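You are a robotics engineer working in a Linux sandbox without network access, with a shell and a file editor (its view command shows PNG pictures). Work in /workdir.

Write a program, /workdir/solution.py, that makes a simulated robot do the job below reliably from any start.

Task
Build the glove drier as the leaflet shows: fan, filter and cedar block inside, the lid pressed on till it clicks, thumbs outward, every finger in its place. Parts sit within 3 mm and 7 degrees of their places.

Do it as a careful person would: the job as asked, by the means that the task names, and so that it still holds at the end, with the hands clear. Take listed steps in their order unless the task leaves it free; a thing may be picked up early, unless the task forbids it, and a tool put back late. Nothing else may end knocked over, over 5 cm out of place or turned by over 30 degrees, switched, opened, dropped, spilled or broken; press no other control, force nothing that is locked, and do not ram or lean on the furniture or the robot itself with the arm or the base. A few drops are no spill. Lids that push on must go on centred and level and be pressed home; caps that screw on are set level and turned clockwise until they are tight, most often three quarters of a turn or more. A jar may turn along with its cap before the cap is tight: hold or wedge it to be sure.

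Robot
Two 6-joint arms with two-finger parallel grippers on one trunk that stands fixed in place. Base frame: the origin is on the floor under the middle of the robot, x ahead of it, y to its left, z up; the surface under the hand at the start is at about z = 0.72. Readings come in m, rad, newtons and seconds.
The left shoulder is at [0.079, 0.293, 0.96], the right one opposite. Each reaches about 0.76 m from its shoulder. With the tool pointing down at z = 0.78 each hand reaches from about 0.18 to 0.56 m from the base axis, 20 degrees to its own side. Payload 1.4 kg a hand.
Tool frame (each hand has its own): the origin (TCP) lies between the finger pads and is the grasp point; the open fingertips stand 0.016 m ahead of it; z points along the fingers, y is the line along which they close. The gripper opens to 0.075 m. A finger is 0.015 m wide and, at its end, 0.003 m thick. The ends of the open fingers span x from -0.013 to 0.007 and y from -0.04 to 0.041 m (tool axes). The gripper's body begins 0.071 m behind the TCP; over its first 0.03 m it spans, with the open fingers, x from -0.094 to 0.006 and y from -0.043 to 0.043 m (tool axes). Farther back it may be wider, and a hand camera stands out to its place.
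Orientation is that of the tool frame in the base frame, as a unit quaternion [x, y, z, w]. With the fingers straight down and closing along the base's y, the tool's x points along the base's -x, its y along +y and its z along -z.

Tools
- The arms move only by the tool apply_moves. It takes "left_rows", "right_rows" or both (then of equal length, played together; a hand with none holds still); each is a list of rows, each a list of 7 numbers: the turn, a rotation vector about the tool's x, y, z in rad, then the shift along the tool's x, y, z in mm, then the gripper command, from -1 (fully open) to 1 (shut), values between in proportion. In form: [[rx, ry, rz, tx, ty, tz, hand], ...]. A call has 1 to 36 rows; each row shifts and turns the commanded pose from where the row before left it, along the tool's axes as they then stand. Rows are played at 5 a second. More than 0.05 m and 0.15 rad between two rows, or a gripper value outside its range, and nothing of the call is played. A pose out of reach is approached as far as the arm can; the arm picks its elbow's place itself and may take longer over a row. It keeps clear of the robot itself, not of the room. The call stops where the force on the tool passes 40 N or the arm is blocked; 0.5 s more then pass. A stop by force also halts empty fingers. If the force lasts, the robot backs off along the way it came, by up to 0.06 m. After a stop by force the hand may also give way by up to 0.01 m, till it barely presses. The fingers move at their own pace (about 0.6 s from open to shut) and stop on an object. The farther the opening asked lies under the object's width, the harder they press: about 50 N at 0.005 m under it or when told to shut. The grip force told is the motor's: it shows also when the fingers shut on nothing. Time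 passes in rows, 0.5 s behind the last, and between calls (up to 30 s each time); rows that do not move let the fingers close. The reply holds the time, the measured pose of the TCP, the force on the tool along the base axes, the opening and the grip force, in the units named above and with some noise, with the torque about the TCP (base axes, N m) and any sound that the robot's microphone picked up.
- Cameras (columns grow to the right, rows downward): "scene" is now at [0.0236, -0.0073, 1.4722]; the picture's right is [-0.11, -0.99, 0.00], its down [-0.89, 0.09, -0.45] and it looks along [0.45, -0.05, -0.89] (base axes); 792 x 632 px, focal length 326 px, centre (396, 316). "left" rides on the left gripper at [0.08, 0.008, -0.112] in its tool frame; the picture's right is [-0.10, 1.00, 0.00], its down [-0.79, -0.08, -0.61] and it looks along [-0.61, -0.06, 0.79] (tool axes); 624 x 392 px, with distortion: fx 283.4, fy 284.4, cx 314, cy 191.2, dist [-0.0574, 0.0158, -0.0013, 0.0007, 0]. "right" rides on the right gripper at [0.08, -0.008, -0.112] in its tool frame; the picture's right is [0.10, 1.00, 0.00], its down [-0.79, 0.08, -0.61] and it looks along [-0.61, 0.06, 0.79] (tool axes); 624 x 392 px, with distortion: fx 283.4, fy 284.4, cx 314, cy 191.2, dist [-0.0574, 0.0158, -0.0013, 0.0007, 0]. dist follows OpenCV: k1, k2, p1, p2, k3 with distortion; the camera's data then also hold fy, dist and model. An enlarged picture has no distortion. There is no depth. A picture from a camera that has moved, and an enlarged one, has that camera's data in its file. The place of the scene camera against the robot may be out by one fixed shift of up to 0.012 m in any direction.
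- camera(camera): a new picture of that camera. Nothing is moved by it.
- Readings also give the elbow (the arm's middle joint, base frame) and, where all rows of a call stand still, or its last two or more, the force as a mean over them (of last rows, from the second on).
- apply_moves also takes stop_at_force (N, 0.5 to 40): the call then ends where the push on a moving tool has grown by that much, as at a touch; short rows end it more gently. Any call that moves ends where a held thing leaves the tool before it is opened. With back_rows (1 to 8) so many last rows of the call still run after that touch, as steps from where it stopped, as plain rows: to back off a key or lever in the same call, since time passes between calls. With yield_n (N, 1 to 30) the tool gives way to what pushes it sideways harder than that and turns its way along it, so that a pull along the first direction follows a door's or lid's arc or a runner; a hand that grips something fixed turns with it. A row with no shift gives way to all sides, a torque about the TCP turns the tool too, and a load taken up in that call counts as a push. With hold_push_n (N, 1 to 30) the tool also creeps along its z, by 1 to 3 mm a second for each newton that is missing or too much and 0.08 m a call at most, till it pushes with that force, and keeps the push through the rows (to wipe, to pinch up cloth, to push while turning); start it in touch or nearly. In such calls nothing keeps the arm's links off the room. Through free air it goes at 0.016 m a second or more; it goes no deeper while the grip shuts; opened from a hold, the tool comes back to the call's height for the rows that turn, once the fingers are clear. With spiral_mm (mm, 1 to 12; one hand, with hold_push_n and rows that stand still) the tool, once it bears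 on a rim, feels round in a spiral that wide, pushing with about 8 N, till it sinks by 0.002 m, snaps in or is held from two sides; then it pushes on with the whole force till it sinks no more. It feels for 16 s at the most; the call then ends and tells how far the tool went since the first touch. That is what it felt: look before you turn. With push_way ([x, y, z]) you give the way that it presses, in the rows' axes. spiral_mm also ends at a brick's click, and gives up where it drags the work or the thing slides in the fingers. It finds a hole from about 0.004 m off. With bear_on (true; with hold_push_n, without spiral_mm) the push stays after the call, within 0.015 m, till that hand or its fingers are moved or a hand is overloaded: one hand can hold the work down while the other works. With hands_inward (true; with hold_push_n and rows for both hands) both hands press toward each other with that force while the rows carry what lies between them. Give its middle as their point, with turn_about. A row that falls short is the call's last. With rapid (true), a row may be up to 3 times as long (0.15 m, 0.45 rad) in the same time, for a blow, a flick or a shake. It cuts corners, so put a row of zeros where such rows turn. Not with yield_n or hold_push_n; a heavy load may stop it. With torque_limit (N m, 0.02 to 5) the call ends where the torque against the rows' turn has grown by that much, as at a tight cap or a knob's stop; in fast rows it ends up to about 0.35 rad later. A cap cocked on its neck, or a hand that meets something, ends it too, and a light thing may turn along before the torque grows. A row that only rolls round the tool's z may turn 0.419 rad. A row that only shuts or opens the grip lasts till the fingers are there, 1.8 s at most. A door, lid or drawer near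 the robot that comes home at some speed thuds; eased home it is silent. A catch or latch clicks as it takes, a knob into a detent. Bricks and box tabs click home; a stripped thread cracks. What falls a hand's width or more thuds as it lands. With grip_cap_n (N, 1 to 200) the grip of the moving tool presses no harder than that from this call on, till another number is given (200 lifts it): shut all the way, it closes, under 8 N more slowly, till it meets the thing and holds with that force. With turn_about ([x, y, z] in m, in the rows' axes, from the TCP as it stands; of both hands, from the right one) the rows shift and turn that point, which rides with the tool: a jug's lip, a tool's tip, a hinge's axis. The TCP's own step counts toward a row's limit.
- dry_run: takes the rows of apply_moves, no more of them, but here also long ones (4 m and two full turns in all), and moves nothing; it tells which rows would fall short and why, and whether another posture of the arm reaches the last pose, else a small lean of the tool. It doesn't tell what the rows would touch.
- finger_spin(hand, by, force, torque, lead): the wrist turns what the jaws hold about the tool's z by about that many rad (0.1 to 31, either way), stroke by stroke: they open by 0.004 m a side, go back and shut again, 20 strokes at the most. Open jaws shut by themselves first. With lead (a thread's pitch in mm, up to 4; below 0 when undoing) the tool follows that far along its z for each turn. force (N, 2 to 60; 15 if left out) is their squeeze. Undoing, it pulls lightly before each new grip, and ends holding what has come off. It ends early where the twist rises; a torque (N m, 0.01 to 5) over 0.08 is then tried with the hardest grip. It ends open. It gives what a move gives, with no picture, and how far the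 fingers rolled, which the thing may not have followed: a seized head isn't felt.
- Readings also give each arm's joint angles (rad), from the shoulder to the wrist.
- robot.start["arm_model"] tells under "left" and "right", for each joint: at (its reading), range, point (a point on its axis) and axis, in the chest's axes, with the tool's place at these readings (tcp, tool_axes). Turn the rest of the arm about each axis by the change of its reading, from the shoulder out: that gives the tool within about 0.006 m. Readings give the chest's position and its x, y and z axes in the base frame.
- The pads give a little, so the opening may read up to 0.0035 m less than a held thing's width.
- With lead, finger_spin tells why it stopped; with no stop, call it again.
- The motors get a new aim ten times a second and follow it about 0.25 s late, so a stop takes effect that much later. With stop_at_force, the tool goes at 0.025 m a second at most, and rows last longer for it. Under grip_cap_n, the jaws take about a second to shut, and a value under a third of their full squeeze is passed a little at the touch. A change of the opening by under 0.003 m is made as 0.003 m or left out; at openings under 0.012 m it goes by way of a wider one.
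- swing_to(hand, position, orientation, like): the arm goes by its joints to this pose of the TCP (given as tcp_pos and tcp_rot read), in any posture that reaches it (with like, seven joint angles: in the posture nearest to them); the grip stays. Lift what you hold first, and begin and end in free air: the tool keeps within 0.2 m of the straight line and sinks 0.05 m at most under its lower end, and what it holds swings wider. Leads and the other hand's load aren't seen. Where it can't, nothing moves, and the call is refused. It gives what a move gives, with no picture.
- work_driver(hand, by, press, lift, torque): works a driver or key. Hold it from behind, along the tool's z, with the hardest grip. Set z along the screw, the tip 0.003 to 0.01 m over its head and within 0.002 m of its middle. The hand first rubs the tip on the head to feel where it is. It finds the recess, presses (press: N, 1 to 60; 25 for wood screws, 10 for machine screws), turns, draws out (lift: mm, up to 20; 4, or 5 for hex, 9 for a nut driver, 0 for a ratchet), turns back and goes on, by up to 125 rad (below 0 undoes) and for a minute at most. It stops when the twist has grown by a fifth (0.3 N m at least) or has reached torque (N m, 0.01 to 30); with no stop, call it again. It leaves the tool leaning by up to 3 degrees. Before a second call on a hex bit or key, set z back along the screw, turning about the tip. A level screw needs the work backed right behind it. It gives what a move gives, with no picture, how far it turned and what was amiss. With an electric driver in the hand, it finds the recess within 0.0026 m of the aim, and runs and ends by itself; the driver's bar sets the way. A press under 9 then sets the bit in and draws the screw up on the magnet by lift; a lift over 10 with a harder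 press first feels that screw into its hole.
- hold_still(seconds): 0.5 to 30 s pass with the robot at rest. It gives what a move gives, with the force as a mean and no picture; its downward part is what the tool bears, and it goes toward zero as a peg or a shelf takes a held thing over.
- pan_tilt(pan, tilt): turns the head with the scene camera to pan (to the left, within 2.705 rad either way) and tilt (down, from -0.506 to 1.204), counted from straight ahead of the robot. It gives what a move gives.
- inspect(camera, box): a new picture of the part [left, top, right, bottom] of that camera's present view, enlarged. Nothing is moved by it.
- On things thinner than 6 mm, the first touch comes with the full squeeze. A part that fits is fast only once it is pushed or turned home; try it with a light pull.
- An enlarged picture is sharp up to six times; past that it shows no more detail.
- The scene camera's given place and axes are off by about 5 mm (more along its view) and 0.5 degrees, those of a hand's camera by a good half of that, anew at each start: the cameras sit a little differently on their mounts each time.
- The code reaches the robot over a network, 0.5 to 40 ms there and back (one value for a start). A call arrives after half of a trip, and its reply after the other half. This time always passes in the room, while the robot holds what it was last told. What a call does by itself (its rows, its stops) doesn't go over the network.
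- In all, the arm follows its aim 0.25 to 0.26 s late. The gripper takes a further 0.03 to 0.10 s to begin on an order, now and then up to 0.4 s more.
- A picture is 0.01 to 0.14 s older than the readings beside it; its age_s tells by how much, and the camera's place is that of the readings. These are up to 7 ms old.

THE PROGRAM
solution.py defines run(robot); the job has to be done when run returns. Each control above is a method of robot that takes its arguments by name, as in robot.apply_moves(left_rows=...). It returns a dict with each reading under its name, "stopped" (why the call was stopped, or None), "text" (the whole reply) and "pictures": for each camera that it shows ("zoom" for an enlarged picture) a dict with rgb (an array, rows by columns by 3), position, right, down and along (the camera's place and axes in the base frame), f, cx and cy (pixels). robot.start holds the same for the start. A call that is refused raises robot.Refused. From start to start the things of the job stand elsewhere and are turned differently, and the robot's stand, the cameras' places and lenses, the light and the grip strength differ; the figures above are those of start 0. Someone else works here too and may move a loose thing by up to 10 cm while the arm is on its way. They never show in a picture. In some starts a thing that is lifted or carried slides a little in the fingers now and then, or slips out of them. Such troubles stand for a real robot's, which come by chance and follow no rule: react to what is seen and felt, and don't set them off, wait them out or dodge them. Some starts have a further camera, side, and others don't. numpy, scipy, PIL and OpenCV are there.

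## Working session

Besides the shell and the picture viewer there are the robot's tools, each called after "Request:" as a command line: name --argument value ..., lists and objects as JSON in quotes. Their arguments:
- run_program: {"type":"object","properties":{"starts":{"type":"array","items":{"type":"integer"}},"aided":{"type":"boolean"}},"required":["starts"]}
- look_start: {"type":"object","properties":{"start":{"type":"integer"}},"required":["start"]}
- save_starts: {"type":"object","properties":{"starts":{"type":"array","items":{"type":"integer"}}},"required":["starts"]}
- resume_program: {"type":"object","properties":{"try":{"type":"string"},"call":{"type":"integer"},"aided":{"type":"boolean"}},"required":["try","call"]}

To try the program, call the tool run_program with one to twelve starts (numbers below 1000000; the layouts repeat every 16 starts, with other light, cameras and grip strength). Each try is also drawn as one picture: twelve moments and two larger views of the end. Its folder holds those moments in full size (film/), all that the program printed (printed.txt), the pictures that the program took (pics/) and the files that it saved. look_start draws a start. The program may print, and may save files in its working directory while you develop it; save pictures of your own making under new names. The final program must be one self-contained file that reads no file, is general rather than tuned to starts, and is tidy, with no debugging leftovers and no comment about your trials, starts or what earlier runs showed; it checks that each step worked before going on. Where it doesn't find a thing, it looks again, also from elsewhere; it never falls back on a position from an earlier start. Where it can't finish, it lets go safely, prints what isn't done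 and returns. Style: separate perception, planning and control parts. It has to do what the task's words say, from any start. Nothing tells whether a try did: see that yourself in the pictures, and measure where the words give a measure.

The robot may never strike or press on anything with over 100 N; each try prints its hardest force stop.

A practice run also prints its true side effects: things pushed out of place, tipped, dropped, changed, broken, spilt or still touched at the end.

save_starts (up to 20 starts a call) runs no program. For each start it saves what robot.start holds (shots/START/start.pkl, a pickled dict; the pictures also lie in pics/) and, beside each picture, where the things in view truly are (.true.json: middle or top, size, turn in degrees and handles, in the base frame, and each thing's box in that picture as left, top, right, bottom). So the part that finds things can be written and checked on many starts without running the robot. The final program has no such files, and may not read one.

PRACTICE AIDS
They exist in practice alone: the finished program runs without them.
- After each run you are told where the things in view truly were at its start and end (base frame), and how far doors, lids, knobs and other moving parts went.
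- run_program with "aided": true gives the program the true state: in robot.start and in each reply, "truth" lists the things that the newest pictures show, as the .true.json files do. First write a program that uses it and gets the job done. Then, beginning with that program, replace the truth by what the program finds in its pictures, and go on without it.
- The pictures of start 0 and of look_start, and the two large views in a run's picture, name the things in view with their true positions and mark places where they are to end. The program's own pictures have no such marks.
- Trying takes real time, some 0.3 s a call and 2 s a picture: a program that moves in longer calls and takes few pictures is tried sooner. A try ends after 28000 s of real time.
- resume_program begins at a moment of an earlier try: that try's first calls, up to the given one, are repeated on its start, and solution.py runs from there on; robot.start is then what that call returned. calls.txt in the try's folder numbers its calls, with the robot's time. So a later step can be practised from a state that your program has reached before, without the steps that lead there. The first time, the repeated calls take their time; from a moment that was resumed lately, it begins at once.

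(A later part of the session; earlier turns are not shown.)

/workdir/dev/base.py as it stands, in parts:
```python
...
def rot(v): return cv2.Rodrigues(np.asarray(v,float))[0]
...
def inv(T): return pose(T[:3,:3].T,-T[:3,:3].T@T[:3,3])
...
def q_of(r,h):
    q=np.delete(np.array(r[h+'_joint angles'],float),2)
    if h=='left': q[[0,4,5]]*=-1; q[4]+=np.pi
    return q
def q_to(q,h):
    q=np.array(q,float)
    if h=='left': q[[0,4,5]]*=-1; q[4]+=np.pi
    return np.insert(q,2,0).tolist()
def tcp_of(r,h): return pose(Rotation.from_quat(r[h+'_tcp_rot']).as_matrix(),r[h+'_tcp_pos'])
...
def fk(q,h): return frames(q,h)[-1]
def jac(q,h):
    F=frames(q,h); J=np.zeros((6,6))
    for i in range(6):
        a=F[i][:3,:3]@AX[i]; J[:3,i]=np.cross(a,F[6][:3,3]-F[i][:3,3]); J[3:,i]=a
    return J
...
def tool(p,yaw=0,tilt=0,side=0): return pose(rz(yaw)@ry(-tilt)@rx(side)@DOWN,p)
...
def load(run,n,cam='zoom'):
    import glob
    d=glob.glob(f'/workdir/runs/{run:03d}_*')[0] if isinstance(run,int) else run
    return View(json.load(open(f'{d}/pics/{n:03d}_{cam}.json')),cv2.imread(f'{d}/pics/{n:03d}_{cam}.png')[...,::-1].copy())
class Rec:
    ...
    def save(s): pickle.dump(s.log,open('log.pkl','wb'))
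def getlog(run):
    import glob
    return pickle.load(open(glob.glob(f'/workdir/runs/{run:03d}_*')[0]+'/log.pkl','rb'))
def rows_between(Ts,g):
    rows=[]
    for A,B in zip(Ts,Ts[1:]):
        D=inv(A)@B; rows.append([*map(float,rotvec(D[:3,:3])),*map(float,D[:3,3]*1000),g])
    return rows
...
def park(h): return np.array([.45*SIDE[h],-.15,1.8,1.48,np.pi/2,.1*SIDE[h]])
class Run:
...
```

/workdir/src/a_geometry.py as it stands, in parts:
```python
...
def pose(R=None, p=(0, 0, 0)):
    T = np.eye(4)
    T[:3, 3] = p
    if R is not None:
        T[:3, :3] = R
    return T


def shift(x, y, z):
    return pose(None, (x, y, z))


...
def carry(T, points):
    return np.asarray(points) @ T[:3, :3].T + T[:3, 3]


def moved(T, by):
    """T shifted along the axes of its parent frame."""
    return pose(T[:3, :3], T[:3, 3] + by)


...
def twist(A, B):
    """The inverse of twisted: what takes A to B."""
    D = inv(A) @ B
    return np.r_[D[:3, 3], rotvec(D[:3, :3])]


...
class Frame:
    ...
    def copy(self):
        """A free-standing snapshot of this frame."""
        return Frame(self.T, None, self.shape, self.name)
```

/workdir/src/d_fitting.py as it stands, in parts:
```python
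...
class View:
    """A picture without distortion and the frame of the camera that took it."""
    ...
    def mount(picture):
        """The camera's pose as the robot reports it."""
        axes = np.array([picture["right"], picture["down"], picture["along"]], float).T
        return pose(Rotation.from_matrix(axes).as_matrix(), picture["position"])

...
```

```bash
cd /workdir && cat > src/c_kinematics.py <<'EOF'
# ======================================================================================
# The arms' kinematics
# ======================================================================================

SIDES = {"left": 1, "right": -1}
JOINT_RANGE = np.array([[-2.58, 2.58], [-1.53, 2.05], [.035, 3.05], [-1.535, 1.535], [.035, 3.1], [-2.059, 2.059]])
UPPER_ARM, FOREARM, WRIST, HAND = .264, (.245, .06), .074, np.array([.044, 0, .1663])
DOWNWARD = np.diag([-1., 1, -1])
JOINT_AXES = np.array([Z, Y, Y, Y, -X, Z])
LINKS = [shift(.06, 0, .96), pose(None, (.02, 0, 0)), pose(rot(-Y * np.pi / 2), (0, 0, UPPER_ARM)),
         pose(rot(-Y * np.pi / 2), (FOREARM[0], 0, FOREARM[1])), pose(rot(X * np.pi / 2), (0, 0, -WRIST)),
         pose(DOWNWARD)]
LINK_MASSES = [(1, (0, 0, .13), 1.2), (2, (.12, 0, .05), .9), (3, (0, 0, -.04), .45), (4, (0, 0, -.02), .4),
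               (5, (.005, 0, .07), .6)]


def turns(axis, angles):
    """Poses that turn about one axis by each of the angles."""
    K = np.zeros((4, 4))
    K[:3, :3] = np.cross(np.eye(3), axis)
    angles = np.asarray(angles)[..., None, None]
    return np.eye(4) + np.sin(angles) * K + (1 - np.cos(angles)) * (K @ K)


def link_frames(q, side):
    """The frames of the six links and of the tool, for joint angles of shape (..., 6)."""
    T, frames = shift(0, .3 * side, 0), []
    for joint, (link, axis) in enumerate(zip(LINKS, JOINT_AXES)):
        T = T @ link @ turns(axis, q[..., joint])
        frames.append(T)
    return frames + [T @ pose(None, HAND)]


def tool_pose(q, side):
    return link_frames(q, side)[-1]


def joint_angles(T, side):
    """The joint angles that put the tool at poses of shape (..., 4, 4); NaN where out of reach."""
    wrist = T[..., :3, 3] - T[..., :3, :3] @ HAND - (.06, .3 * side, .96)
    q1 = np.arctan2(wrist[..., 1], wrist[..., 0])
    R = turns(Z, -q1) @ T
    q5 = np.arccos(np.clip(R[..., 1, 2], -1, 1))
    pitch = np.arctan2(-R[..., 0, 2], -R[..., 2, 2])
    out = np.hypot(wrist[..., 0], wrist[..., 1]) - .02 + WRIST * np.sin(pitch)
    up = wrist[..., 2] + WRIST * np.cos(pitch)
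    a, b, d = UPPER_ARM, np.hypot(*FOREARM), np.hypot(out, up)
    with np.errstate(invalid="ignore"):
        q2 = np.arctan2(out, up) - np.arccos((a * a + d * d - b * b) / (2 * a * d))
        q3 = np.pi - np.arccos((a * a + b * b - d * d) / (2 * a * b)) + np.arctan2(FOREARM[1], FOREARM[0])
    roll = DOWNWARD @ (turns(X, q5 - np.pi / 2) @ turns(Y, -pitch) @ R)[..., :3, :3]
    return np.stack([q1, q2, q3, pitch - q2 - q3 + np.pi, q5, np.arctan2(roll[..., 1, 0], roll[..., 0, 0])], -1)


def joint_room(q):
    """How far, in rad, a posture is from the joints' ends, a stretched elbow and a locked wrist."""
    low, high = JOINT_RANGE[:, 0] + [0, 0, .36, 0, .2, 0], JOINT_RANGE[:, 1] - [0, 0, .1, 0, .2, 0]
    return np.nan_to_num(np.minimum(q - low, high - q).min(-1), nan=-1)


def jacobian(q, side):
    """Shift and turn of the tool, in the base's axes, for each joint."""
    frames = link_frames(q, side)
    axes = np.array([T[:3, :3] @ axis for T, axis in zip(frames, JOINT_AXES)])
    return np.vstack([np.cross(axes, [frames[-1][:3, 3] - T[:3, 3] for T in frames[:6]]).T, axes.T])


def gravity_torques(q, side):
    frames, torques = link_frames(q, side), np.zeros(6)
    for link, centre, mass in LINK_MASSES:
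        for joint, T in enumerate(frames[:link + 1]):
            lever = carry(frames[link], centre) - T[:3, 3]
            torques[joint] += np.cross(lever, -9.81 * mass * Z) @ T[:3, :3] @ JOINT_AXES[joint]
    return torques
EOF
cat > solution.py <<'EOF'
import sys; sys.path.insert(0,'/workdir/dev')
from dv import *
def run(robot):
    rb=B.Rec(robot); C={}; L=[]
    def rd(h): return joint_angles(B.tcp_of(rb.last,h),SIDES[h])
    def rec(h,tag):
        L.append((tag,h,rb.last['clock'],joint_angles(C[h],SIDES[h]),B.q_of(rb.last,h),C[h].copy(),B.tcp_of(rb.last,h),rb.last[h+'_wrist_force'],rb.last[h+'_moment'],rb.last['stopped']))
    def sw(h,q):
        C[h]=tool_pose(q,SIDES[h]); rb.swing_to(hand=h,position=C[h][:3,3].tolist(),orientation=Rotation.from_matrix(C[h][:3,:3]).as_quat().tolist(),like=B.q_to(q,h)); rec(h,'swing')
    def mv(h,qs,tag,g=-1,**k):
        Ts=[C[h]]+[tool_pose(q,SIDES[h]) for q in qs]; rb.apply_moves(**{h+'_rows':B.rows_between(Ts,g)},**k); C[h]=Ts[-1]; rec(h,tag)
    sw('right',B.park('right')); h='left'
    for T in (B.tool((.42,.15,.95),-.4,.6),B.tool((.33,.3,.86),0,.2)):
        q0=joint_angles(T,1); sw(h,q0); rb.hold_still(seconds=2); rec(h,'still')
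        # all joints together, small steps
        q=q0.copy()
        for d,n in ((.003,22),(-.003,26),(.01,8),(-.01,8)):
            for _ in range(n): q=q+d; mv(h,[q],f'step{d}')
        # ramps of different speed
        for n in (1,3,10):
            for s in (1,-1):
                qs=[q+s*.08*(k+1)/n for k in range(n)]; q=qs[-1]; mv(h,qs,f'ramp{n}'); mv(h,[q],'rest'); rb.hold_still(seconds=3); rec(h,'still')
        # kicks: overshoot and come back
        for a in (.02,.03,.04):
            for s in (1,-1,-1,1): mv(h,[q+s*a,q],f'kick{s*a}')
        # decaying dither
        for off in (.005,-.005,.002,0):
            mv(h,[q+off+(-1)**(k//2)*.04*(1-k/20) for k in range(20)]+[q+off],'dither')
    # touch the lid with shut fingers
    T=B.tool((.31,.115,.79),0,.15); sw(h,joint_angles(T,1)); mv(h,[joint_angles(T,1)]*4,'shut',1)
    def down(n,mm): return [joint_angles(moved(C[h],-Z*mm*MM*(k+1)),1) for k in range(n)]
    def after():
        print(rb.last['text'][:700]); 
        for _ in range(2): mv(h,down(1,0),'rest',1)
        rb.hold_still(seconds=2); rec(h,'still'); mv(h,down(3,-10),'up',1); mv(h,down(1,10),'dn',1); sw(h,joint_angles(T,1))
    mv(h,down(30,2),'touch',1,stop_at_force=6); after()
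    mv(h,down(30,2),'touch',1,stop_at_force=20); after()
    mv(h,down(16,2),'near',1); mv(h,down(15,0),'push',1,hold_push_n=15,push_way=(-Z@C[h][:3,:3]).tolist()); after()
    mv(h,down(16,2),'near',1); mv(h,down(10,0),'spiral',1,hold_push_n=15,spiral_mm=3,push_way=(-Z@C[h][:3,:3]).tolist()); after()
    for _ in range(16): mv(h,down(2,2.5),'press',1)
    after()
    pickle.dump(L,open('fr.pkl','wb')); rb.save()
EOF
python3 - <<'EOF'
import sys; sys.path.insert(0,'/workdir/dev')
from dv import *
q=np.array([.3,.2,1.4,.9,1.2,.4]); print(np.abs(tool_pose(q,1)-B.fk(q,'left')).max(),joint_angles(tool_pose(q,-1),-1),np.abs(jacobian(q,1)-B.jac(q,'left')).max(),gravity_torques(q,1), joint_angles(tool_pose(np.array([q,q+.1]),-1),-1))
print(joint_angles(B.tool((.42,.15,.95),-.4,.6),1),joint_angles(B.tool((.33,.3,.86),0,.2),1))
EOF
```

```text
1.1102230246251565e-16 [0.3 0.2 1.4 0.9 1.2 0.4] 1.1102230246251565e-16 [ 0.      6.883   5.3699  0.7895  0.151  -0.0147] [[0.3 0.2 1.4 0.9 1.2 0.4]
 [0.4 0.3 1.5 1.  1.3 0.5]]
[-0.3939  0.0886  1.9211  0.5319  1.5742  0.005 ] [0.     0.0867 2.2145 0.6404 1.5708 0.    ]
```

Request:
run_program --starts '[0]'

```text
start 0: the program crashed; ended at 53 s after 68 calls; force stops 0; side effects: none; picture: runs/008_start0/film.png
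truly, at the start (base frame, m): glove drier base middle [0.47, 0.0, 0.752], turned -90.0 degrees; fan wheel middle [0.417, 0.377, 0.741], turned 118.0 degrees; air filter middle [0.407, -0.45, 0.743], turned -176.0 degrees; cedar block middle [0.262, -0.438, 0.741], turned -174.0 degrees; wrist tube middle [0.248, 0.256, 0.758], turned 47.0 degrees; drier palm middle [0.303, 0.202, 0.768], turned 180.0 degrees; little finger tube middle [0.615, 0.081, 0.745], turned -97.0 degrees; medium finger tube middle [0.33, 0.286, 0.761], turned 118.0 degrees; long finger tube middle [0.525, 0.195, 0.766], turned -90.0 degrees; medium finger tube middle [0.589, -0.013, 0.752], turned 60.0 degrees; thumb tube middle [0.302, 0.339, 0.753], turned 152.0 degrees; wrist tube middle [0.254, -0.376, 0.758], turned 45.0 degrees; drier palm middle [0.392, -0.288, 0.768], turned 68.0 degrees; little finger tube middle [0.422, -0.165, 0.754], turned 26.0 degrees; medium finger tube middle [0.575, 0.128, 0.761], turned -97.0 degrees; long finger tube middle [0.525, -0.395, 0.766], turned -90.0 degrees
truly, at the end (base frame, m): glove drier base middle [0.47, 0.0, 0.752], turned -90.0 degrees; fan wheel middle [0.417, 0.377, 0.741], turned 118.0 degrees; air filter middle [0.407, -0.45, 0.743], turned -176.0 degrees; cedar block middle [0.262, -0.438, 0.741], turned -174.0 degrees; wrist tube middle [0.248, 0.256, 0.758], turned 47.0 degrees; drier palm middle [0.303, 0.202, 0.768], turned 180.0 degrees; little finger tube middle [0.615, 0.081, 0.745], turned -97.0 degrees; medium finger tube middle [0.33, 0.286, 0.761], turned 118.0 degrees; long finger tube middle [0.525, 0.195, 0.766], turned -90.0 degrees; medium finger tube middle [0.589, -0.013, 0.752], turned 60.0 degrees; thumb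 tube middle [0.302, 0.339, 0.753], turned 152.0 degrees; wrist tube middle [0.254, -0.376, 0.758], turned 45.0 degrees; drier palm middle [0.392, -0.288, 0.768], turned 68.0 degrees; little finger tube middle [0.422, -0.165, 0.754], turned 26.0 degrees; medium finger tube middle [0.575, 0.128, 0.761], turned -97.0 degrees; long finger tube middle [0.525, -0.395, 0.766], turned -90.0 degrees
Traceback (most recent call last):
  File "solution.py", line 22, in run
    qs=[q+s*.08*(k+1)/n for k in range(n)]; q=qs[-1]; mv(h,qs,f'ramp{n}'); mv(h,[q],'rest'); rb.hold_still(seconds=3); rec(h,'still')
                                                      ~~^^^^^^^^^^^^^^^^^
  File "solution.py", line 11, in mv
    Ts=[C[h]]+[tool_pose(q,SIDES[h]) for q in qs]; rb.apply_moves(**{h+'_rows':B.rows_between(Ts,g)},**k); C[h]=Ts[-1]; rec(h,tag)
                                                   ~~~~~~~~~~~~~~^^^^^^^^^^^^^^^^^^^^^^^^^^^^^^^^^^^^^^^^
  File "/workdir/dev/base.py", line 77, in f
    try: r=getattr(s.r,name)(**k)
           ~~~~~~~~~~~~~~~~~^^^^^
Refused: row 1 steps farther than a row can; nothing moved
```

```bash
cd /workdir && sed -i 's/for n in (1,3,10):/for n in (2,5,15):/; s/for a in (.02,.03,.04):/for a in (.015,.025,.035):/; s/\*.04\*(1-k\/20)/*.022*(1-k\/20)/' solution.py && python3 - <<'EOF'
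import sys; sys.path.insert(0,'/workdir/dev')
from dv import *
q=joint_angles(B.tool((.42,.15,.95),-.4,.6),1); print(twist(tool_pose(q,1),tool_pose(q+.044,1)))
EOF
```

```text
[0.0391 0.0106 0.0143 0.0251 0.1303 0.0027]
```

Request:
run_program --starts '[0]'

```text
start 0: the program ran to its end; ended at 333 s after 255 calls; force stops 0; side effects: none; picture: runs/009_start0/film.png
truly, at the start (base frame, m): glove drier base middle [0.47, 0.0, 0.752], turned -90.0 degrees; fan wheel middle [0.417, 0.377, 0.741], turned 118.0 degrees; air filter middle [0.407, -0.45, 0.743], turned -176.0 degrees; cedar block middle [0.262, -0.438, 0.741], turned -174.0 degrees; wrist tube middle [0.248, 0.256, 0.758], turned 47.0 degrees; drier palm middle [0.303, 0.202, 0.768], turned 180.0 degrees; little finger tube middle [0.615, 0.081, 0.745], turned -97.0 degrees; medium finger tube middle [0.33, 0.286, 0.761], turned 118.0 degrees; long finger tube middle [0.525, 0.195, 0.766], turned -90.0 degrees; medium finger tube middle [0.589, -0.013, 0.752], turned 60.0 degrees; thumb tube middle [0.302, 0.339, 0.753], turned 152.0 degrees; wrist tube middle [0.254, -0.376, 0.758], turned 45.0 degrees; drier palm middle [0.392, -0.288, 0.768], turned 68.0 degrees; little finger tube middle [0.422, -0.165, 0.754], turned 26.0 degrees; medium finger tube middle [0.575, 0.128, 0.761], turned -97.0 degrees; long finger tube middle [0.525, -0.395, 0.766], turned -90.0 degrees
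truly, at the end (base frame, m): glove drier base middle [0.47, 0.0, 0.752], turned -90.0 degrees; fan wheel middle [0.417, 0.377, 0.741], turned 118.0 degrees; air filter middle [0.407, -0.45, 0.743], turned -176.0 degrees; cedar block middle [0.262, -0.438, 0.741], turned -174.0 degrees; wrist tube middle [0.248, 0.256, 0.758], turned 47.0 degrees; drier palm middle [0.304, 0.177, 0.751], turned 179.0 degrees; little finger tube middle [0.615, 0.081, 0.745], turned -97.0 degrees; medium finger tube middle [0.33, 0.286, 0.761], turned 118.0 degrees; long finger tube middle [0.525, 0.195, 0.766], turned -90.0 degrees; medium finger tube middle [0.589, -0.013, 0.752], turned 60.0 degrees; thumb tube middle [0.302, 0.339, 0.753], turned 152.0 degrees; wrist tube middle [0.254, -0.376, 0.758], turned 45.0 degrees; drier palm middle [0.392, -0.288, 0.768], turned 68.0 degrees; little finger tube middle [0.422, -0.165, 0.754], turned 26.0 degrees; medium finger tube middle [0.575, 0.128, 0.761], turned -97.0 degrees; long finger tube middle [0.525, -0.395, 0.766], turned -90.0 degrees

right_tcp_pos: [0.2282, -0.3867, 1.0207]
right_tcp_rot: [0.17, 0.985, -0.002, 0.007]
right_wrist_force: [0.9, -0.6, -0.4]
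right_moment: [0.02, 0.0, 0.02]
right_width: 0.075
right_finger_force: 0.0
right_joint angles: [-0.45, -0.15, 0.0, 1.799, 1.478, 1.571, -0.108]
right_elbow: [0.0431, -0.2918, 1.2211]
left joints allow a turn about the tool's z of: [2.793, -1.396]
chest position: [-0.0001, 
clock: 276.2
left_tcp_pos: [0.3125, 0.1108, 0.7559]
left_tcp_rot: [0.004, 0.997, -0.006, 0.076]
left_wrist_force: [-2.8, 1.7, 16.7]
left_mean force: [-2.03, 1.23, 13.88]
left_moment: [0.12, 0.09, -0.03]
left_width: 0.0
left_finger_force: 38.1
left_joint angles: [0.606, 0.524, 0.0, 2.131, 0.356, 1.648, 0.593]
left_elbow: [0.185, 0.214, 1.189]
right_tcp_pos: [0.2282, -0.3867, 1.0207]
right_tcp_rot: [0.17, 0.985, -0.002, 0.007]
right_wrist_force: [0.3, 0.8, -0.2]
right_mean force: [0.0, 0.06, -0.14]
right_moment: [0.0, -0.01, -0.02]
right_width: 0.075
right_finger_force: 0.1
right_joint angles: [-0.45, -0.15, 0.0, 1.799, 1.478, 1.571, -0.108]
right_elbow: [0.0431, -0.2918, 1.2211]
left joints a
clock: 304.6
left_tcp_pos: [0.3099, 0.1096, 0.757]
left_tcp_rot: [0.0, 0.994, -0.018, 0.109]
left_wrist_force: [-1.4, 2.0, 8.1]
left_mean force: [0.88, 0.37, 9.41]
left_moment: [-0.02, -0.02, 0.05]
left_width: 0.0
left_finger_force: 38.7
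left_joint angles: [0.623, 0.471, 0.0, 2.215, 0.255, 1.669, 0.611]
left_elbow: [0.174, 0.2181, 1.1949]
right_tcp_pos: [0.2282, -0.3866, 1.0207]
right_tcp_rot: [0.17, 0.985, -0.002, 0.007]
right_wrist_force: [-0.9, -0.6, 0.0]
right_mean force: [-0.03, 0.0, -0.01]
right_moment: [-0.01, -0.01, 0.0]
right_width: 0.075
right_finger_force: 0.2
right_joint angles: [-0.45, -0.15, 0.0, 1.799, 1.478, 1.571, -0.108]
right_elbow: [0.0431, -0.2918, 1.2211]
left joints al
clock: 326.5
left_tcp_pos: [0.312, 0.1114, 0.7517]
left_tcp_rot: [0.005, 0.997, -0.004, 0.071]
left_wrist_force: [-4.8, 4.7, 34.8]
left_moment: [0.09, 0.11, 0.02]
left_width: 0.0
left_finger_force: 38.4
left_joint angles: [0.604, 0.541, 0.0, 2.126, 0.354, 1.644, 0.588]
left_elbow: [0.1881, 0.211, 1.1859]
right_tcp_pos: [0.2282, -0.3866, 1.0207]
right_tcp_rot: [0.17, 0.985, -0.001, 0.007]
right_wrist_force: [-0.4, -0.3, 0.3]
right_moment: [-0.05, -0.01, 0.01]
right_width: 0.075
right_finger_force: 0.1
right_joint angles: [-0.45, -0.15, 0.0, 1.799, 1.478, 1.571, -0.108]
right_elbow: [0.0431, -0.2918, 1.2211]
left joints allow a turn about the tool's z of: [2.793, -1.396]
chest position: [-0.00
```

```bash
cd /workdir/dev && python3 - <<'EOF'
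from dv import *
L=pickle.load(open('/workdir/runs/009_start0/fr.pkl','rb'))
q0=L[1][3]
for i,(tag,h,t,c,q,C,T,F,M,st) in enumerate(L[:105]):
    if i==0 or (40<i<50) : continue
    print(tag[:10].ljust(10),*(f'{v:4d}' for v in ((q-q0)*1000).round().astype(int)),'|',*(f'{v:4d}' for v in ((c-q)*1000).round().astype(int)))
EOF
```

```text
swing         5   14  -13   67    1  -36 |   -5  -14   13  -67   -1   36
still         5   14  -10   14    1   -8 |   -5  -14   10  -14   -1    8
step0.003     5   14  -10   14    1   -8 |   -2  -11   13  -11    2   11
step0.003     5   14   -8   14    1   -8 |    1   -8   14   -8    5   14
step0.003     5   14   -3   14    1   -5 |    4   -5   12   -5    8   14
step0.003    10   14   -3   14    5    0 |    2   -2   15   -2    7   12
step0.003    12   14    4   14    8    0 |    3    1   11    1    7   15
step0.003    12   14    6   14    7    4 |    6    4   12    4   11   14
step0.003    14   14    8   14    8    9 |    7    7   13    7   13   12
step0.003    17   16   15   14   14   12 |    7    8    9   10   10   12
step0.003    19   16   15   16   14   16 |    8   11   12   11   13   11
step0.003    24   16   20   16   22   18 |    6   14   10   14    8   12
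step0.003    26   16   23   20   22   21 |    7   17   10   13   11   12
step0.003    26   16   25   20   22   23 |   10   20   11   16   14   13
step0.003    33   19   27   23   28   28 |    6   20   12   16   11   11
step0.003    34   24   30   28   31   30 |    8   18   12   14   11   12
step0.003    38   30   32   33   35   33 |    7   15   13   12   10   12
step0.003    40   30   34   33   35   39 |    8   18   14   15   13    9
step0.003    43   37   36   40   38   42 |    8   14   15   11   13    9
step0.003    52   42   36   46   47   47 |    2   12   18    8    7    7
step0.003    52   42   46   46   49   49 |    5   15   11   11    8    8
step0.003    59   42   51   47   56   54 |    1   18    9   13    4    6
step0.003    59   45   53   49   56   56 |    4   18   10   14    7    7
step0.003    62   52   53   58   56   60 |    4   14   13    8   10    6
step-0.003   61   52   53   58   56   60 |    2   11   10    5    7    3
step-0.003   61   52   53   58   56   60 |   -1    8    7    2    4    0
step-0.003   59   52   53   58   56   60 |   -2    5    4   -1    1   -3
step-0.003   57   52   53   58   56   60 |   -3    2    1   -4   -2   -6
step-0.003   55   52   53   58   54   58 |   -4   -1   -2   -7   -3   -7
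step-0.003   54   52   53   58   54   58 |   -6   -4   -5  -10   -6  -10
step-0.003   50   52   53   58   50   54 |   -5   -7   -8  -13   -5   -9
step-0.003   48   51   53   56   49   49 |   -6   -9  -11  -14   -7   -7
step-0.003   48   51   53   53   49   49 |   -9  -12  -14  -14  -10  -10
step-0.003   43   51   51   51   47   44 |   -7  -15  -15  -15  -11   -8
step-0.003   38   51   46   49   43   39 |   -5  -18  -13  -16  -10   -6
step-0.003   36   51   46   44   40   37 |   -6  -21  -16  -14  -10   -7
step-0.003   31   49   46   39   35   32 |   -4  -22  -19  -12   -8   -5
step-0.003   26   47   39   33   28   28 |   -2  -23  -15   -9   -4   -4
step-0.003   26   47   34   33   26   28 |   -5  -26  -13  -12   -5   -7
step-0.003   22   45   27   33   22   25 |   -4  -27   -9  -15   -4   -7
step-0.003   -4    5   -1    0   -4   -2 |   -8  -17  -11  -12   -8  -10
step0.01     -2    5   -1    0   -2   -2 |    0   -7   -1   -2    0    0
step0.01      3    5    1    0    0   -2 |    5    3    7    8    8   10
step0.01     12    7    4    2    5    5 |    6   11   14   16   13   13
step0.01     26   10   18    7   19   18 |    2   18   10   21    9   10
step0.01     33   21   23   25   24   28 |    5   17   15   13   14   10
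step0.01     47   30   34   35   36   35 |    1   18   14   13   12   13
step0.01     55   42   44   46   49   53 |    3   16   14   12    9    5
step0.01     64   51   55   56   54   60 |    4   17   13   12   14    8
step-0.01    61   51   56   58   57   60 |   -3    7    2    0    1   -2
step-0.01    59   51   55   58   56   58 |  -11   -3   -7  -10   -8  -10
step-0.01    50   49   55   56   54   51 |  -12  -11  -17  -18  -16  -13
step-0.01    36   49   42   47   40   42 |   -8  -21  -14  -19  -12  -14
step-0.01    29   37   37   33   35   35 |  -11  -19  -19  -15  -17  -17
step-0.01    19   26   29   25   22   19 |  -11  -18  -21  -17  -14  -11
step-0.01     3   16   18   18    7   11 |   -5  -18  -20  -20   -9  -13
step-0.01     0    9    6    7    3    5 |  -12  -21  -18  -19  -15  -17
ramp2        66   52   56   58   50   53 |    2   16   12   10   18   15
rest         66   52   56   61   59   60 |    2   16   12    7    9    8
still        66   52   58   61   59   60 |    2   16   10    7    9    8
ramp2        -4    2  -10   11    7    4 |   -8  -14   -2  -23  -19  -16
rest         -6    2  -10    9   -4    0 |   -6  -14   -2  -21   -8  -12
still        -6    0  -10    9   -6    0 |   -6  -12   -2  -21   -6  -12
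ramp5        62   49   56   54   54   56 |    6   19   12   14   14   12
rest         64   51   56   60   61   58 |    4   17   12    8    7   10
still        64   51   58   60   61   58 |    4   17   10    8    7   10
ramp5        -6    7    6    2    0    2 |   -6  -19  -18  -14  -12  -14
rest         -6    7    6    0   -4   -2 |   -6  -19  -18  -12   -8  -10
still        -6    7    4    0   -4   -2 |   -6  -19  -16  -12   -8  -10
ramp15       61   49   60   49   52   54 |    7   19    8   19   16   14
rest         61   51   62   51   57   54 |    7   17    6   17   11   14
still        61   52   62   51   57   54 |    7   16    6   17   11   14
ramp15       -4    7    9    6    1    2 |   -8  -19  -21  -18  -13  -14
rest         -6    7    8    4    1    0 |   -6  -19  -20  -16  -13  -12
still        -6    7    8    4    1    0 |   -6  -19  -20  -16  -13  -12
kick0.015    -6    7    6    4   -4    0 |   -6  -19  -18  -16   -8  -12
kick-0.015  -11   -5   -3   -3   -6   -5 |   -1   -7   -9   -9   -6   -7
kick-0.015   -9   -5   -8   -3   -7   -7 |   -3   -7   -4   -9   -5   -5
kick0.015    -6   -5   -8   -3   -7   -5 |   -6   -7   -4   -9   -5   -7
kick0.025    -6   -5   -8   -3   -6   -5 |   -6   -7   -4   -9   -6   -7
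kick-0.025  -14  -12  -10   -7  -14  -12 |    2    0   -2   -5    2    0
kick-0.025  -14  -12  -12   -7  -16  -14 |    2    0    0   -5    4    2
kick0.025    -2  -10  -12   -5   -7   -7 |  -10   -2    0   -7   -5   -5
kick0.035    -2  -12   -5   -1   -2   -5 |  -10    0   -7  -11  -10   -7
kick-0.035  -16  -19  -12  -15  -16  -17 |    4    7    0    3    4    5
kick-0.035  -16  -19  -19  -15  -20  -21 |    4    7    7    3    8    9
kick0.035    -7  -10    1   -3   -6   -7 |   -5   -2  -13   -9   -6   -5
dither       -6   -7   -6   -7   -6   -8 |   -1    0   -1    0   -1    1
dither      -14  -16  -13  -12  -16  -14 |   -3   -1   -4   -5   -1   -3
dither      -11  -14   -8   -5   -9  -10 |    1    4   -2   -5   -1    0
dither      -13  -10   -8   -7  -14  -10 |    1   -2   -4   -5    2   -2
swing       392   -9  290   98  -13   -7 |    2    7    4   10    9    2
still       396   -9  290  100  -11   -7 |   -2    7    4    8    7    2
step0.003   396   -9  290  100  -11   -7 |    1   10    7   11   10    5
step0.003   397   -9  292  103   -6   -5 |    3   13    8   11    8    6
```

```bash
cd /workdir/dev && python3 - <<'EOF'
from dv import *
L=pickle.load(open('/workdir/runs/009_start0/fr.pkl','rb'))
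k=[i for i,l in enumerate(L) if l[0]=='shut'][0]
for i,(tag,h,t,c,q,C,T,F,M,st) in enumerate(L[k:]):
    print(tag[:6].ljust(6),f'{t:.1f}',*(f'{v:6.1f}' for v in T[:3,3]*1000),'|',f'{C[2,3]*1000:.1f}',*(f'{v:4d}' for v in ((c-q)*1000).round().astype(int)),F,(st or '')[:70])
R=B.Run(9) if 0 else None
for n,a,r in B.getlog(9):
    if 'hold_push_n' in a or 'stop_at_force' in a: print([l for l in r['text'].split('\n') if not l.startswith(('left','right','chest','head','clock'))],r['stopped'], [k for k in r if not k.startswith(('left','right','chest','head','clock'))])
EOF
```

```text
shut   244.1  315.8  108.9  796.5 | 790.0    6   17    9    9   -1  -10 [-0.5, -0.3, 0.9] 
touch  248.7  312.7  110.6  766.0 | 730.0    4  107   26 -120   -7  -10 [0.4, -0.2, 1.9] stopped in row 20 (left hand): the force on the tool changed by as muc
rest   249.4  312.7  110.6  766.0 | 730.0    4  107   26 -120   -7  -10 [0.0, 1.0, 0.6] 
rest   250.2  312.7  110.6  766.0 | 730.0    4  107   26 -120   -7  -10 [-0.8, -0.3, 0.6] 
still  252.7  312.7  110.6  766.0 | 730.0    4  107   26 -120   -7  -10 [0.8, -0.6, 0.9] 
up     253.8  308.6  113.1  787.2 | 760.0    6   75   27 -103   -7  -12 [0.1, 0.5, -1.2] 
dn     254.6  309.0  113.5  786.8 | 750.0    4  103   33 -139   -7  -12 [-1.0, -0.1, 0.7] 
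swing  255.3  309.8  113.9  786.9 | 790.0    3  -11   -2   10   -7  -10 [0.2, -0.2, -0.9] 
touch  262.2  312.5  110.3  757.3 | 730.0    4   80   20  -88  -10   -8 [-1.0, -0.1, 5.1] stopped in row 30 (left hand): the force on the tool changed by as muc
rest   262.9  312.5  110.3  757.4 | 730.0    4   80   20  -88  -10   -8 [-0.6, 0.7, 3.6] 
rest   263.7  312.5  110.3  757.4 | 730.0    4   80   22  -88  -10   -8 [0.2, -0.2, 3.4] 
still  266.2  312.7  110.2  757.5 | 730.0    4   80   22  -88  -10   -8 [0.4, 0.6, 1.1] 
up     267.4  309.6  112.5  777.0 | 760.0    4   45   22  -67  -10  -10 [0.0, 0.5, -1.6] 
dn     268.1  309.5  112.0  776.6 | 750.0    6   73   28 -101  -10   -8 [0.3, 0.0, 0.4] 
swing  268.9  305.4  116.0  780.9 | 790.0    3  -27   -7   14   -8   -8 [0.6, 0.5, -1.6] 
near   272.6  312.0  111.2  764.3 | 758.0    3   14   13  -18   -8   -5 [-0.6, 0.8, 0.6] 
push   276.2  312.5  110.8  755.9 | 758.0    3  -14   11   10   -8   -5 [-2.8, 1.7, 16.7] 
rest   276.9  312.6  110.7  755.9 | 758.0    3  -14   11   10   -8   -5 [-2.0, 1.0, 16.0] 
rest   277.7  312.6  110.7  755.9 | 758.0    3  -14   11   10   -8   -5 [-2.2, 1.2, 16.8] 
still  280.2  312.7  110.7  756.0 | 758.0    3  -14   11   10   -8   -5 [-2.3, 0.6, 16.5] 
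up     281.6  309.9  112.8  758.8 | 788.0    1  -88  -16  101  -10   -6 [2.4, -0.7, -2.2] 
dn     282.3  310.3  112.4  758.3 | 778.0    3  -63   -8   68  -10   -5 [0.8, 0.2, -0.1] 
swing  283.1  308.1  114.6  782.9 | 790.0    1  -18  -10   26  -10   -6 [0.8, -0.8, -0.7] 
near   286.9  312.0  111.0  765.2 | 758.0    3   18   11  -14  -10   -5 [-0.4, 0.1, 2.3] 
spiral 304.6  309.9  109.6  757.0 | 758.0   20   39  -73  111   13   13 [-1.4, 2.0, 8.1] 
rest   305.4  309.9  109.6  757.0 | 758.0   20   37  -71  109   13   11 [-1.0, 2.1, 9.7] 
rest   306.1  310.0  109.6  757.0 | 758.0   20   35  -69  108   11    9 [-1.4, 0.9, 9.5] 
still  308.7  310.0  109.5  756.9 | 758.0   18   34  -66  102   11    6 [-0.2, 1.7, 10.7] 
up     309.8  293.3  121.9  765.1 | 788.0   18  -24  -89  101   11    9 [1.0, 0.1, -1.5] 
dn     310.6  294.1  120.8  764.8 | 778.0   18    2  -79   70   11   11 [0.4, 0.4, 0.8] 
swing  311.4  309.9  113.8  782.1 | 790.0    6  -22   -5   28    7    8 [0.4, -1.3, -2.5] 
press  312.3  307.3  115.6  782.5 | 785.0    6  -10   -1   -3    7    8 [0.9, -0.7, -0.1] 
press  313.3  309.9  113.7  781.8 | 780.0    8    4    4   -9    7    8 [0.5, -0.1, 0.6] 
press  314.2  312.7  111.8  781.3 | 775.0    8   18    7  -11    7    8 [-0.7, -0.1, 1.8] 
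press  315.1  311.6  112.6  776.3 | 770.0    8   19    4  -11    7    8 [0.7, -0.2, 1.8] 
press  316.1  312.5  112.2  770.8 | 765.0    6   16    6   -8    7    8 [0.1, -0.6, 1.3] 
press  317.0  312.7  112.1  766.6 | 760.0    6   21    5  -11    7    8 [-0.4, 0.0, 1.8] 
press  318.0  312.9  111.8  761.4 | 755.0    6   18    8  -10    7    8 [0.1, -0.4, 1.6] 
press  318.9  313.0  111.9  757.1 | 750.0    6   19    9  -16    7    8 [-0.4, 0.7, 3.8] 
press  319.9  313.1  111.9  756.7 | 745.0    6   35   11  -30    6    6 [-0.1, -0.6, 7.9] 
press  320.8  313.2  111.7  756.2 | 740.0    4   48   14  -48    4    4 [-1.4, 1.8, 15.0] 
press  321.8  313.3  111.6  755.9 | 735.0    4   63   17  -66    2    2 [-2.3, 1.4, 19.5] 
press  322.7  313.5  111.2  755.6 | 730.0    4   77   19  -81    0    1 [-2.0, 1.8, 21.4] 
press  323.7  313.8  111.4  755.2 | 725.0    3   90   21  -99   -3   -3 [-2.4, 3.3, 26.3] 
press  324.6  313.9  111.2  754.9 | 720.0    1  103   27 -120   -7   -6 [-3.9, 4.4, 29.6] 
press  325.6  312.9  111.7  752.8 | 715.0   -1  111   28 -139   -8   -8 [-4.5, 2.8, 32.4] 
press  326.5  312.0  111.4  751.7 | 710.0    1  123   30 -156  -12  -10 [-4.8, 4.7, 34.8] 
rest   327.2  312.1  111.5  751.7 | 710.0    1  121   34 -158  -12  -10 [-3.8, 4.2, 37.7] 
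rest   328.0  312.2  111.5  751.7 | 710.0   -1  119   35 -160  -14  -12 [-4.3, 4.8, 37.8] 
still  330.5  312.2  111.2  751.7 | 710.0   -1  119   37 -163  -17  -13 [-3.7, 4.1, 38.5] 
up     331.7  313.8  110.2  756.4 | 740.0   -3   40   26  -55  -19  -15 [0.5, 0.0, 14.2] 
dn     332.4  313.8  110.2  755.8 | 730.0   -3   70   27  -87  -17  -15 [-0.5, 2.1, 25.6] 
swing  333.3  310.5  114.7  784.1 | 790.0   -4  -13  -14   33  -10  -13 [-0.1, -0.1, -0.6] 
["stopped in row 20 (left hand): the force on the tool changed by as much as was asked; the commanded pose now lies on the row's line, as far along as the tool got"] stopped in row 20 (left hand): the force on the tool changed by as much as was asked; the commanded pose now lies on the row's line, as far along as the tool got ['stopped', 'text', 'stopped in row 20 (left hand)', 'pictures']
["stopped in row 30 (left hand): the force on the tool changed by as much as was asked; the commanded pose now lies on the row's line, as far along as the tool got"] stopped in row 30 (left hand): the force on the tool changed by as much as was asked; the commanded pose now lies on the row's line, as far along as the tool got ['stopped', 'text', 'stopped in row 30 (left hand)', 'pictures']
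[] None ['stopped', 'text', 'pictures']
['the left tool went since the first touch: [-0.0001, -0.0002, 0.0002]'] None ['stopped', 'text', 'the left tool went since the first touch', 'pictures']
```

```bash
cd /workdir/dev
python3 - <<'EOF'
from dv import *
L=pickle.load(open('/workdir/runs/009_start0/fr.pkl','rb'))
A=[];b=[]
for tag,h,t,c,q,C,T,F,M,st in L:
    if tag in('press',) or tag.startswith(('step','ramp')):
        A.append(c-q); b.append(-jacobian(q,1).T@np.r_[F,M])
A=np.array(A);b=np.array(b); print('Kp',(A*b).sum(0)/(A*A).sum(0)); print('Kp press',(A*b)[-8:].sum(0)/(A*A)[-8:].sum(0)); print(np.c_[A[-16:]*[80,80,80,10,10,10],b[-16:]].round(2))
for s in range(0,16,3):
    d=pickle.load(open(f'/workdir/shots/{s}/start.pkl','rb'))
    for h in SIDES:
        q=B.q_of(d,h); F=link_frames(q,SIDES[h]); p=d['pictures'][h]
        print(s,d['chest position'],d['chest axes'][0],((F[-1][:3,3]-d[h+'_tcp_pos'])*1e3).round(1),((F[2][:3,3]-d[h+'_elbow'])*1e3).round(1),(inv(B.tcp_of(d,h))@View.mount(p))[:3,3],p['right'],round(p['f'],1),p['rgb'].shape)
print([k for k in d if k!='pictures'],[k for k in p])
EOF
```

```text
Kp [17.4862 54.2827 35.9598 10.482  -5.4021  4.8304]
Kp press [-27.3336  73.9335  98.0954  12.2742  17.9093  14.6137]
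[[ 0.48 -0.77 -0.07 -0.03  0.07  0.08 -0.01  0.15  0.44  0.26  0.01  0.05]
 [ 0.64  0.31  0.35 -0.09  0.07  0.08 -0.1   0.2   0.25  0.05  0.04  0.03]
 [ 0.64  1.42  0.58 -0.11  0.07  0.08  0.14  0.37  0.04 -0.2  -0.1   0.02]
 [ 0.64  1.51  0.3  -0.11  0.07  0.08 -0.15  0.6   0.55  0.1   0.03  0.07]
 [ 0.48  1.3   0.47 -0.08  0.07  0.08  0.12  0.41  0.35  0.04 -0.    0.02]
 [ 0.48  1.68  0.37 -0.11  0.07  0.08  0.04  0.42  0.12 -0.13 -0.05  0.03]
 [ 0.48  1.43  0.63 -0.1   0.07  0.08  0.04  0.5   0.37  0.04 -0.03  0.05]
 [ 0.48  1.53  0.71 -0.16  0.07  0.08 -0.14  0.95  0.29 -0.21  0.06  0.  ]
 [ 0.48  2.76  0.91 -0.3   0.06  0.06  0.11  2.31  1.34 -0.03 -0.12  0.07]
 [ 0.32  3.86  1.08 -0.48  0.04  0.04 -0.22  3.86  1.4  -0.7  -0.01 -0.06]
 [ 0.32  5.05  1.38 -0.66  0.02  0.02  0.04  5.16  2.   -0.77 -0.21 -0.02]
 [ 0.32  6.19  1.49 -0.81  0.    0.01 -0.13  5.64  2.22 -0.86 -0.16 -0.04]
 [ 0.24  7.18  1.65 -0.99 -0.03 -0.03 -0.42  6.83  2.48 -1.18 -0.05 -0.11]
 [ 0.08  8.26  2.17 -1.2  -0.07 -0.06 -0.39  7.49  2.26 -1.62 -0.09 -0.18]
 [-0.08  8.88  2.26 -1.39 -0.08 -0.08  0.09  8.32  2.75 -1.62 -0.46 -0.07]
 [ 0.08  9.84  2.4  -1.56 -0.12 -0.1  -0.3   8.71  2.48 -2.01 -0.23 -0.19]]
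0 [-0.0, -0.0001, 0.96] [1.0, 0.0004, 0.0] [-0.2  0.1 -0.3] [ 0.3  0.3 -0.2] [ 0.0803  0.0075 -0.1112] [ 0.105   0.9945 -0.0063] 283.4 (392, 624, 3)
0 [-0.0, -0.0001, 0.96] [1.0, 0.0004, 0.0] [-0.1  0.   0.1] [-0.6  0.1 -0. ] [ 0.0805 -0.0078 -0.1109] [-0.0846  0.9965 -0.0004] 283.4 (392, 624, 3)
3 [0.0001, -0.0, 0.96] [1.0, 0.0, 0.0] [-0.2 -0.2 -0.1] [-0.2 -0.3 -0.3] [ 0.08    0.0085 -0.1113] [0.0889 0.996  0.0067] 283.4 (392, 624, 3)
3 [0.0001, -0.0, 0.96] [1.0, 0.0, 0.0] [ 0.4 -0.1  0. ] [-0.   0.1  0.3] [ 0.0798 -0.0082 -0.1111] [-0.1014  0.9948  0.0086] 283.4 (392, 624, 3)
6 [-0.0, -0.0002, 0.9602] [1.0, 0.0, 0.0] [-0.2 -0.1 -0.2] [-0.2 -0.2 -0.3] [ 0.0791  0.007  -0.1104] [ 0.0882  0.9961 -0.0011] 283.4 (392, 624, 3)
6 [-0.0, -0.0002, 0.9602] [1.0, 0.0, 0.0] [ 0.3 -0.   0.2] [-0.2  0.1 -0.2] [ 0.08   -0.0078 -0.1113] [-0.0867  0.9962  0.0024] 283.4 (392, 624, 3)
9 [0.0002, -0.0002, 0.96] [1.0, 0.0, 0.0] [-0.2  0.2 -0.2] [ 0.7  0.4 -0.5] [ 0.0797  0.0081 -0.1116] [0.0869 0.9962 0.0024] 283.4 (392, 624, 3)
9 [0.0002, -0.0002, 0.96] [1.0, 0.0, 0.0] [-0.5 -0.   0.1] [0.1 0.  0.6] [ 0.0802 -0.0079 -0.111 ] [-0.1025  0.9946  0.013 ] 283.4 (392, 624, 3)
12 [0.0001, 0.0, 0.9598] [1.0, 0.0, 0.0] [ 0.1 -0.3  0. ] [-0.2  0.1  0.1] [ 0.0796  0.0075 -0.1116] [ 0.0879  0.9962 -0.0008] 283.4 (392, 624, 3)
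12 [0.0001, 0.0, 0.9598] [1.0, 0.0, 0.0] [ 0.2  0.1 -0.3] [ 0.2 -0.1 -0.4] [ 0.0801 -0.0082 -0.1109] [-0.1076  0.9941  0.0095] 283.4 (392, 624, 3)
15 [-0.0001, 0.0002, 0.96] [1.0, 0.0, 0.0] [-0.1 -0.2 -0.2] [ 0.4  0.4 -0.4] [ 0.0806  0.0077 -0.1113] [ 0.086   0.9963 -0.005 ] 283.4 (392, 624, 3)
15 [-0.0001, 0.0002, 0.96] [1.0, 0.0, 0.0] [-0.  -0.3 -0.2] [-0.2 -0.1  0. ] [ 0.0802 -0.0078 -0.1109] [-0.1061  0.9943  0.0116] 283.4 (392, 624, 3)
['stopped', 'text', 'clock', 'left_tcp_pos', 'left_tcp_rot', 'left_wrist_force', 'left_moment', 'left_width', 'left_finger_force', 'left_joint angles', 'left_elbow', 'right_tcp_pos', 'right_tcp_rot', 'right_wrist_force', 'right_moment', 'right_width', 'right_finger_force', 'right_joint angles', 'right_elbow', 'chest position', 'chest axes', 'head pan, tilt', 'arm_model'] ['position', 'right', 'down', 'along', 'f', 'cx', 'cy', 'fy', 'dist', 'model', 'age_s', 'rgb']
```

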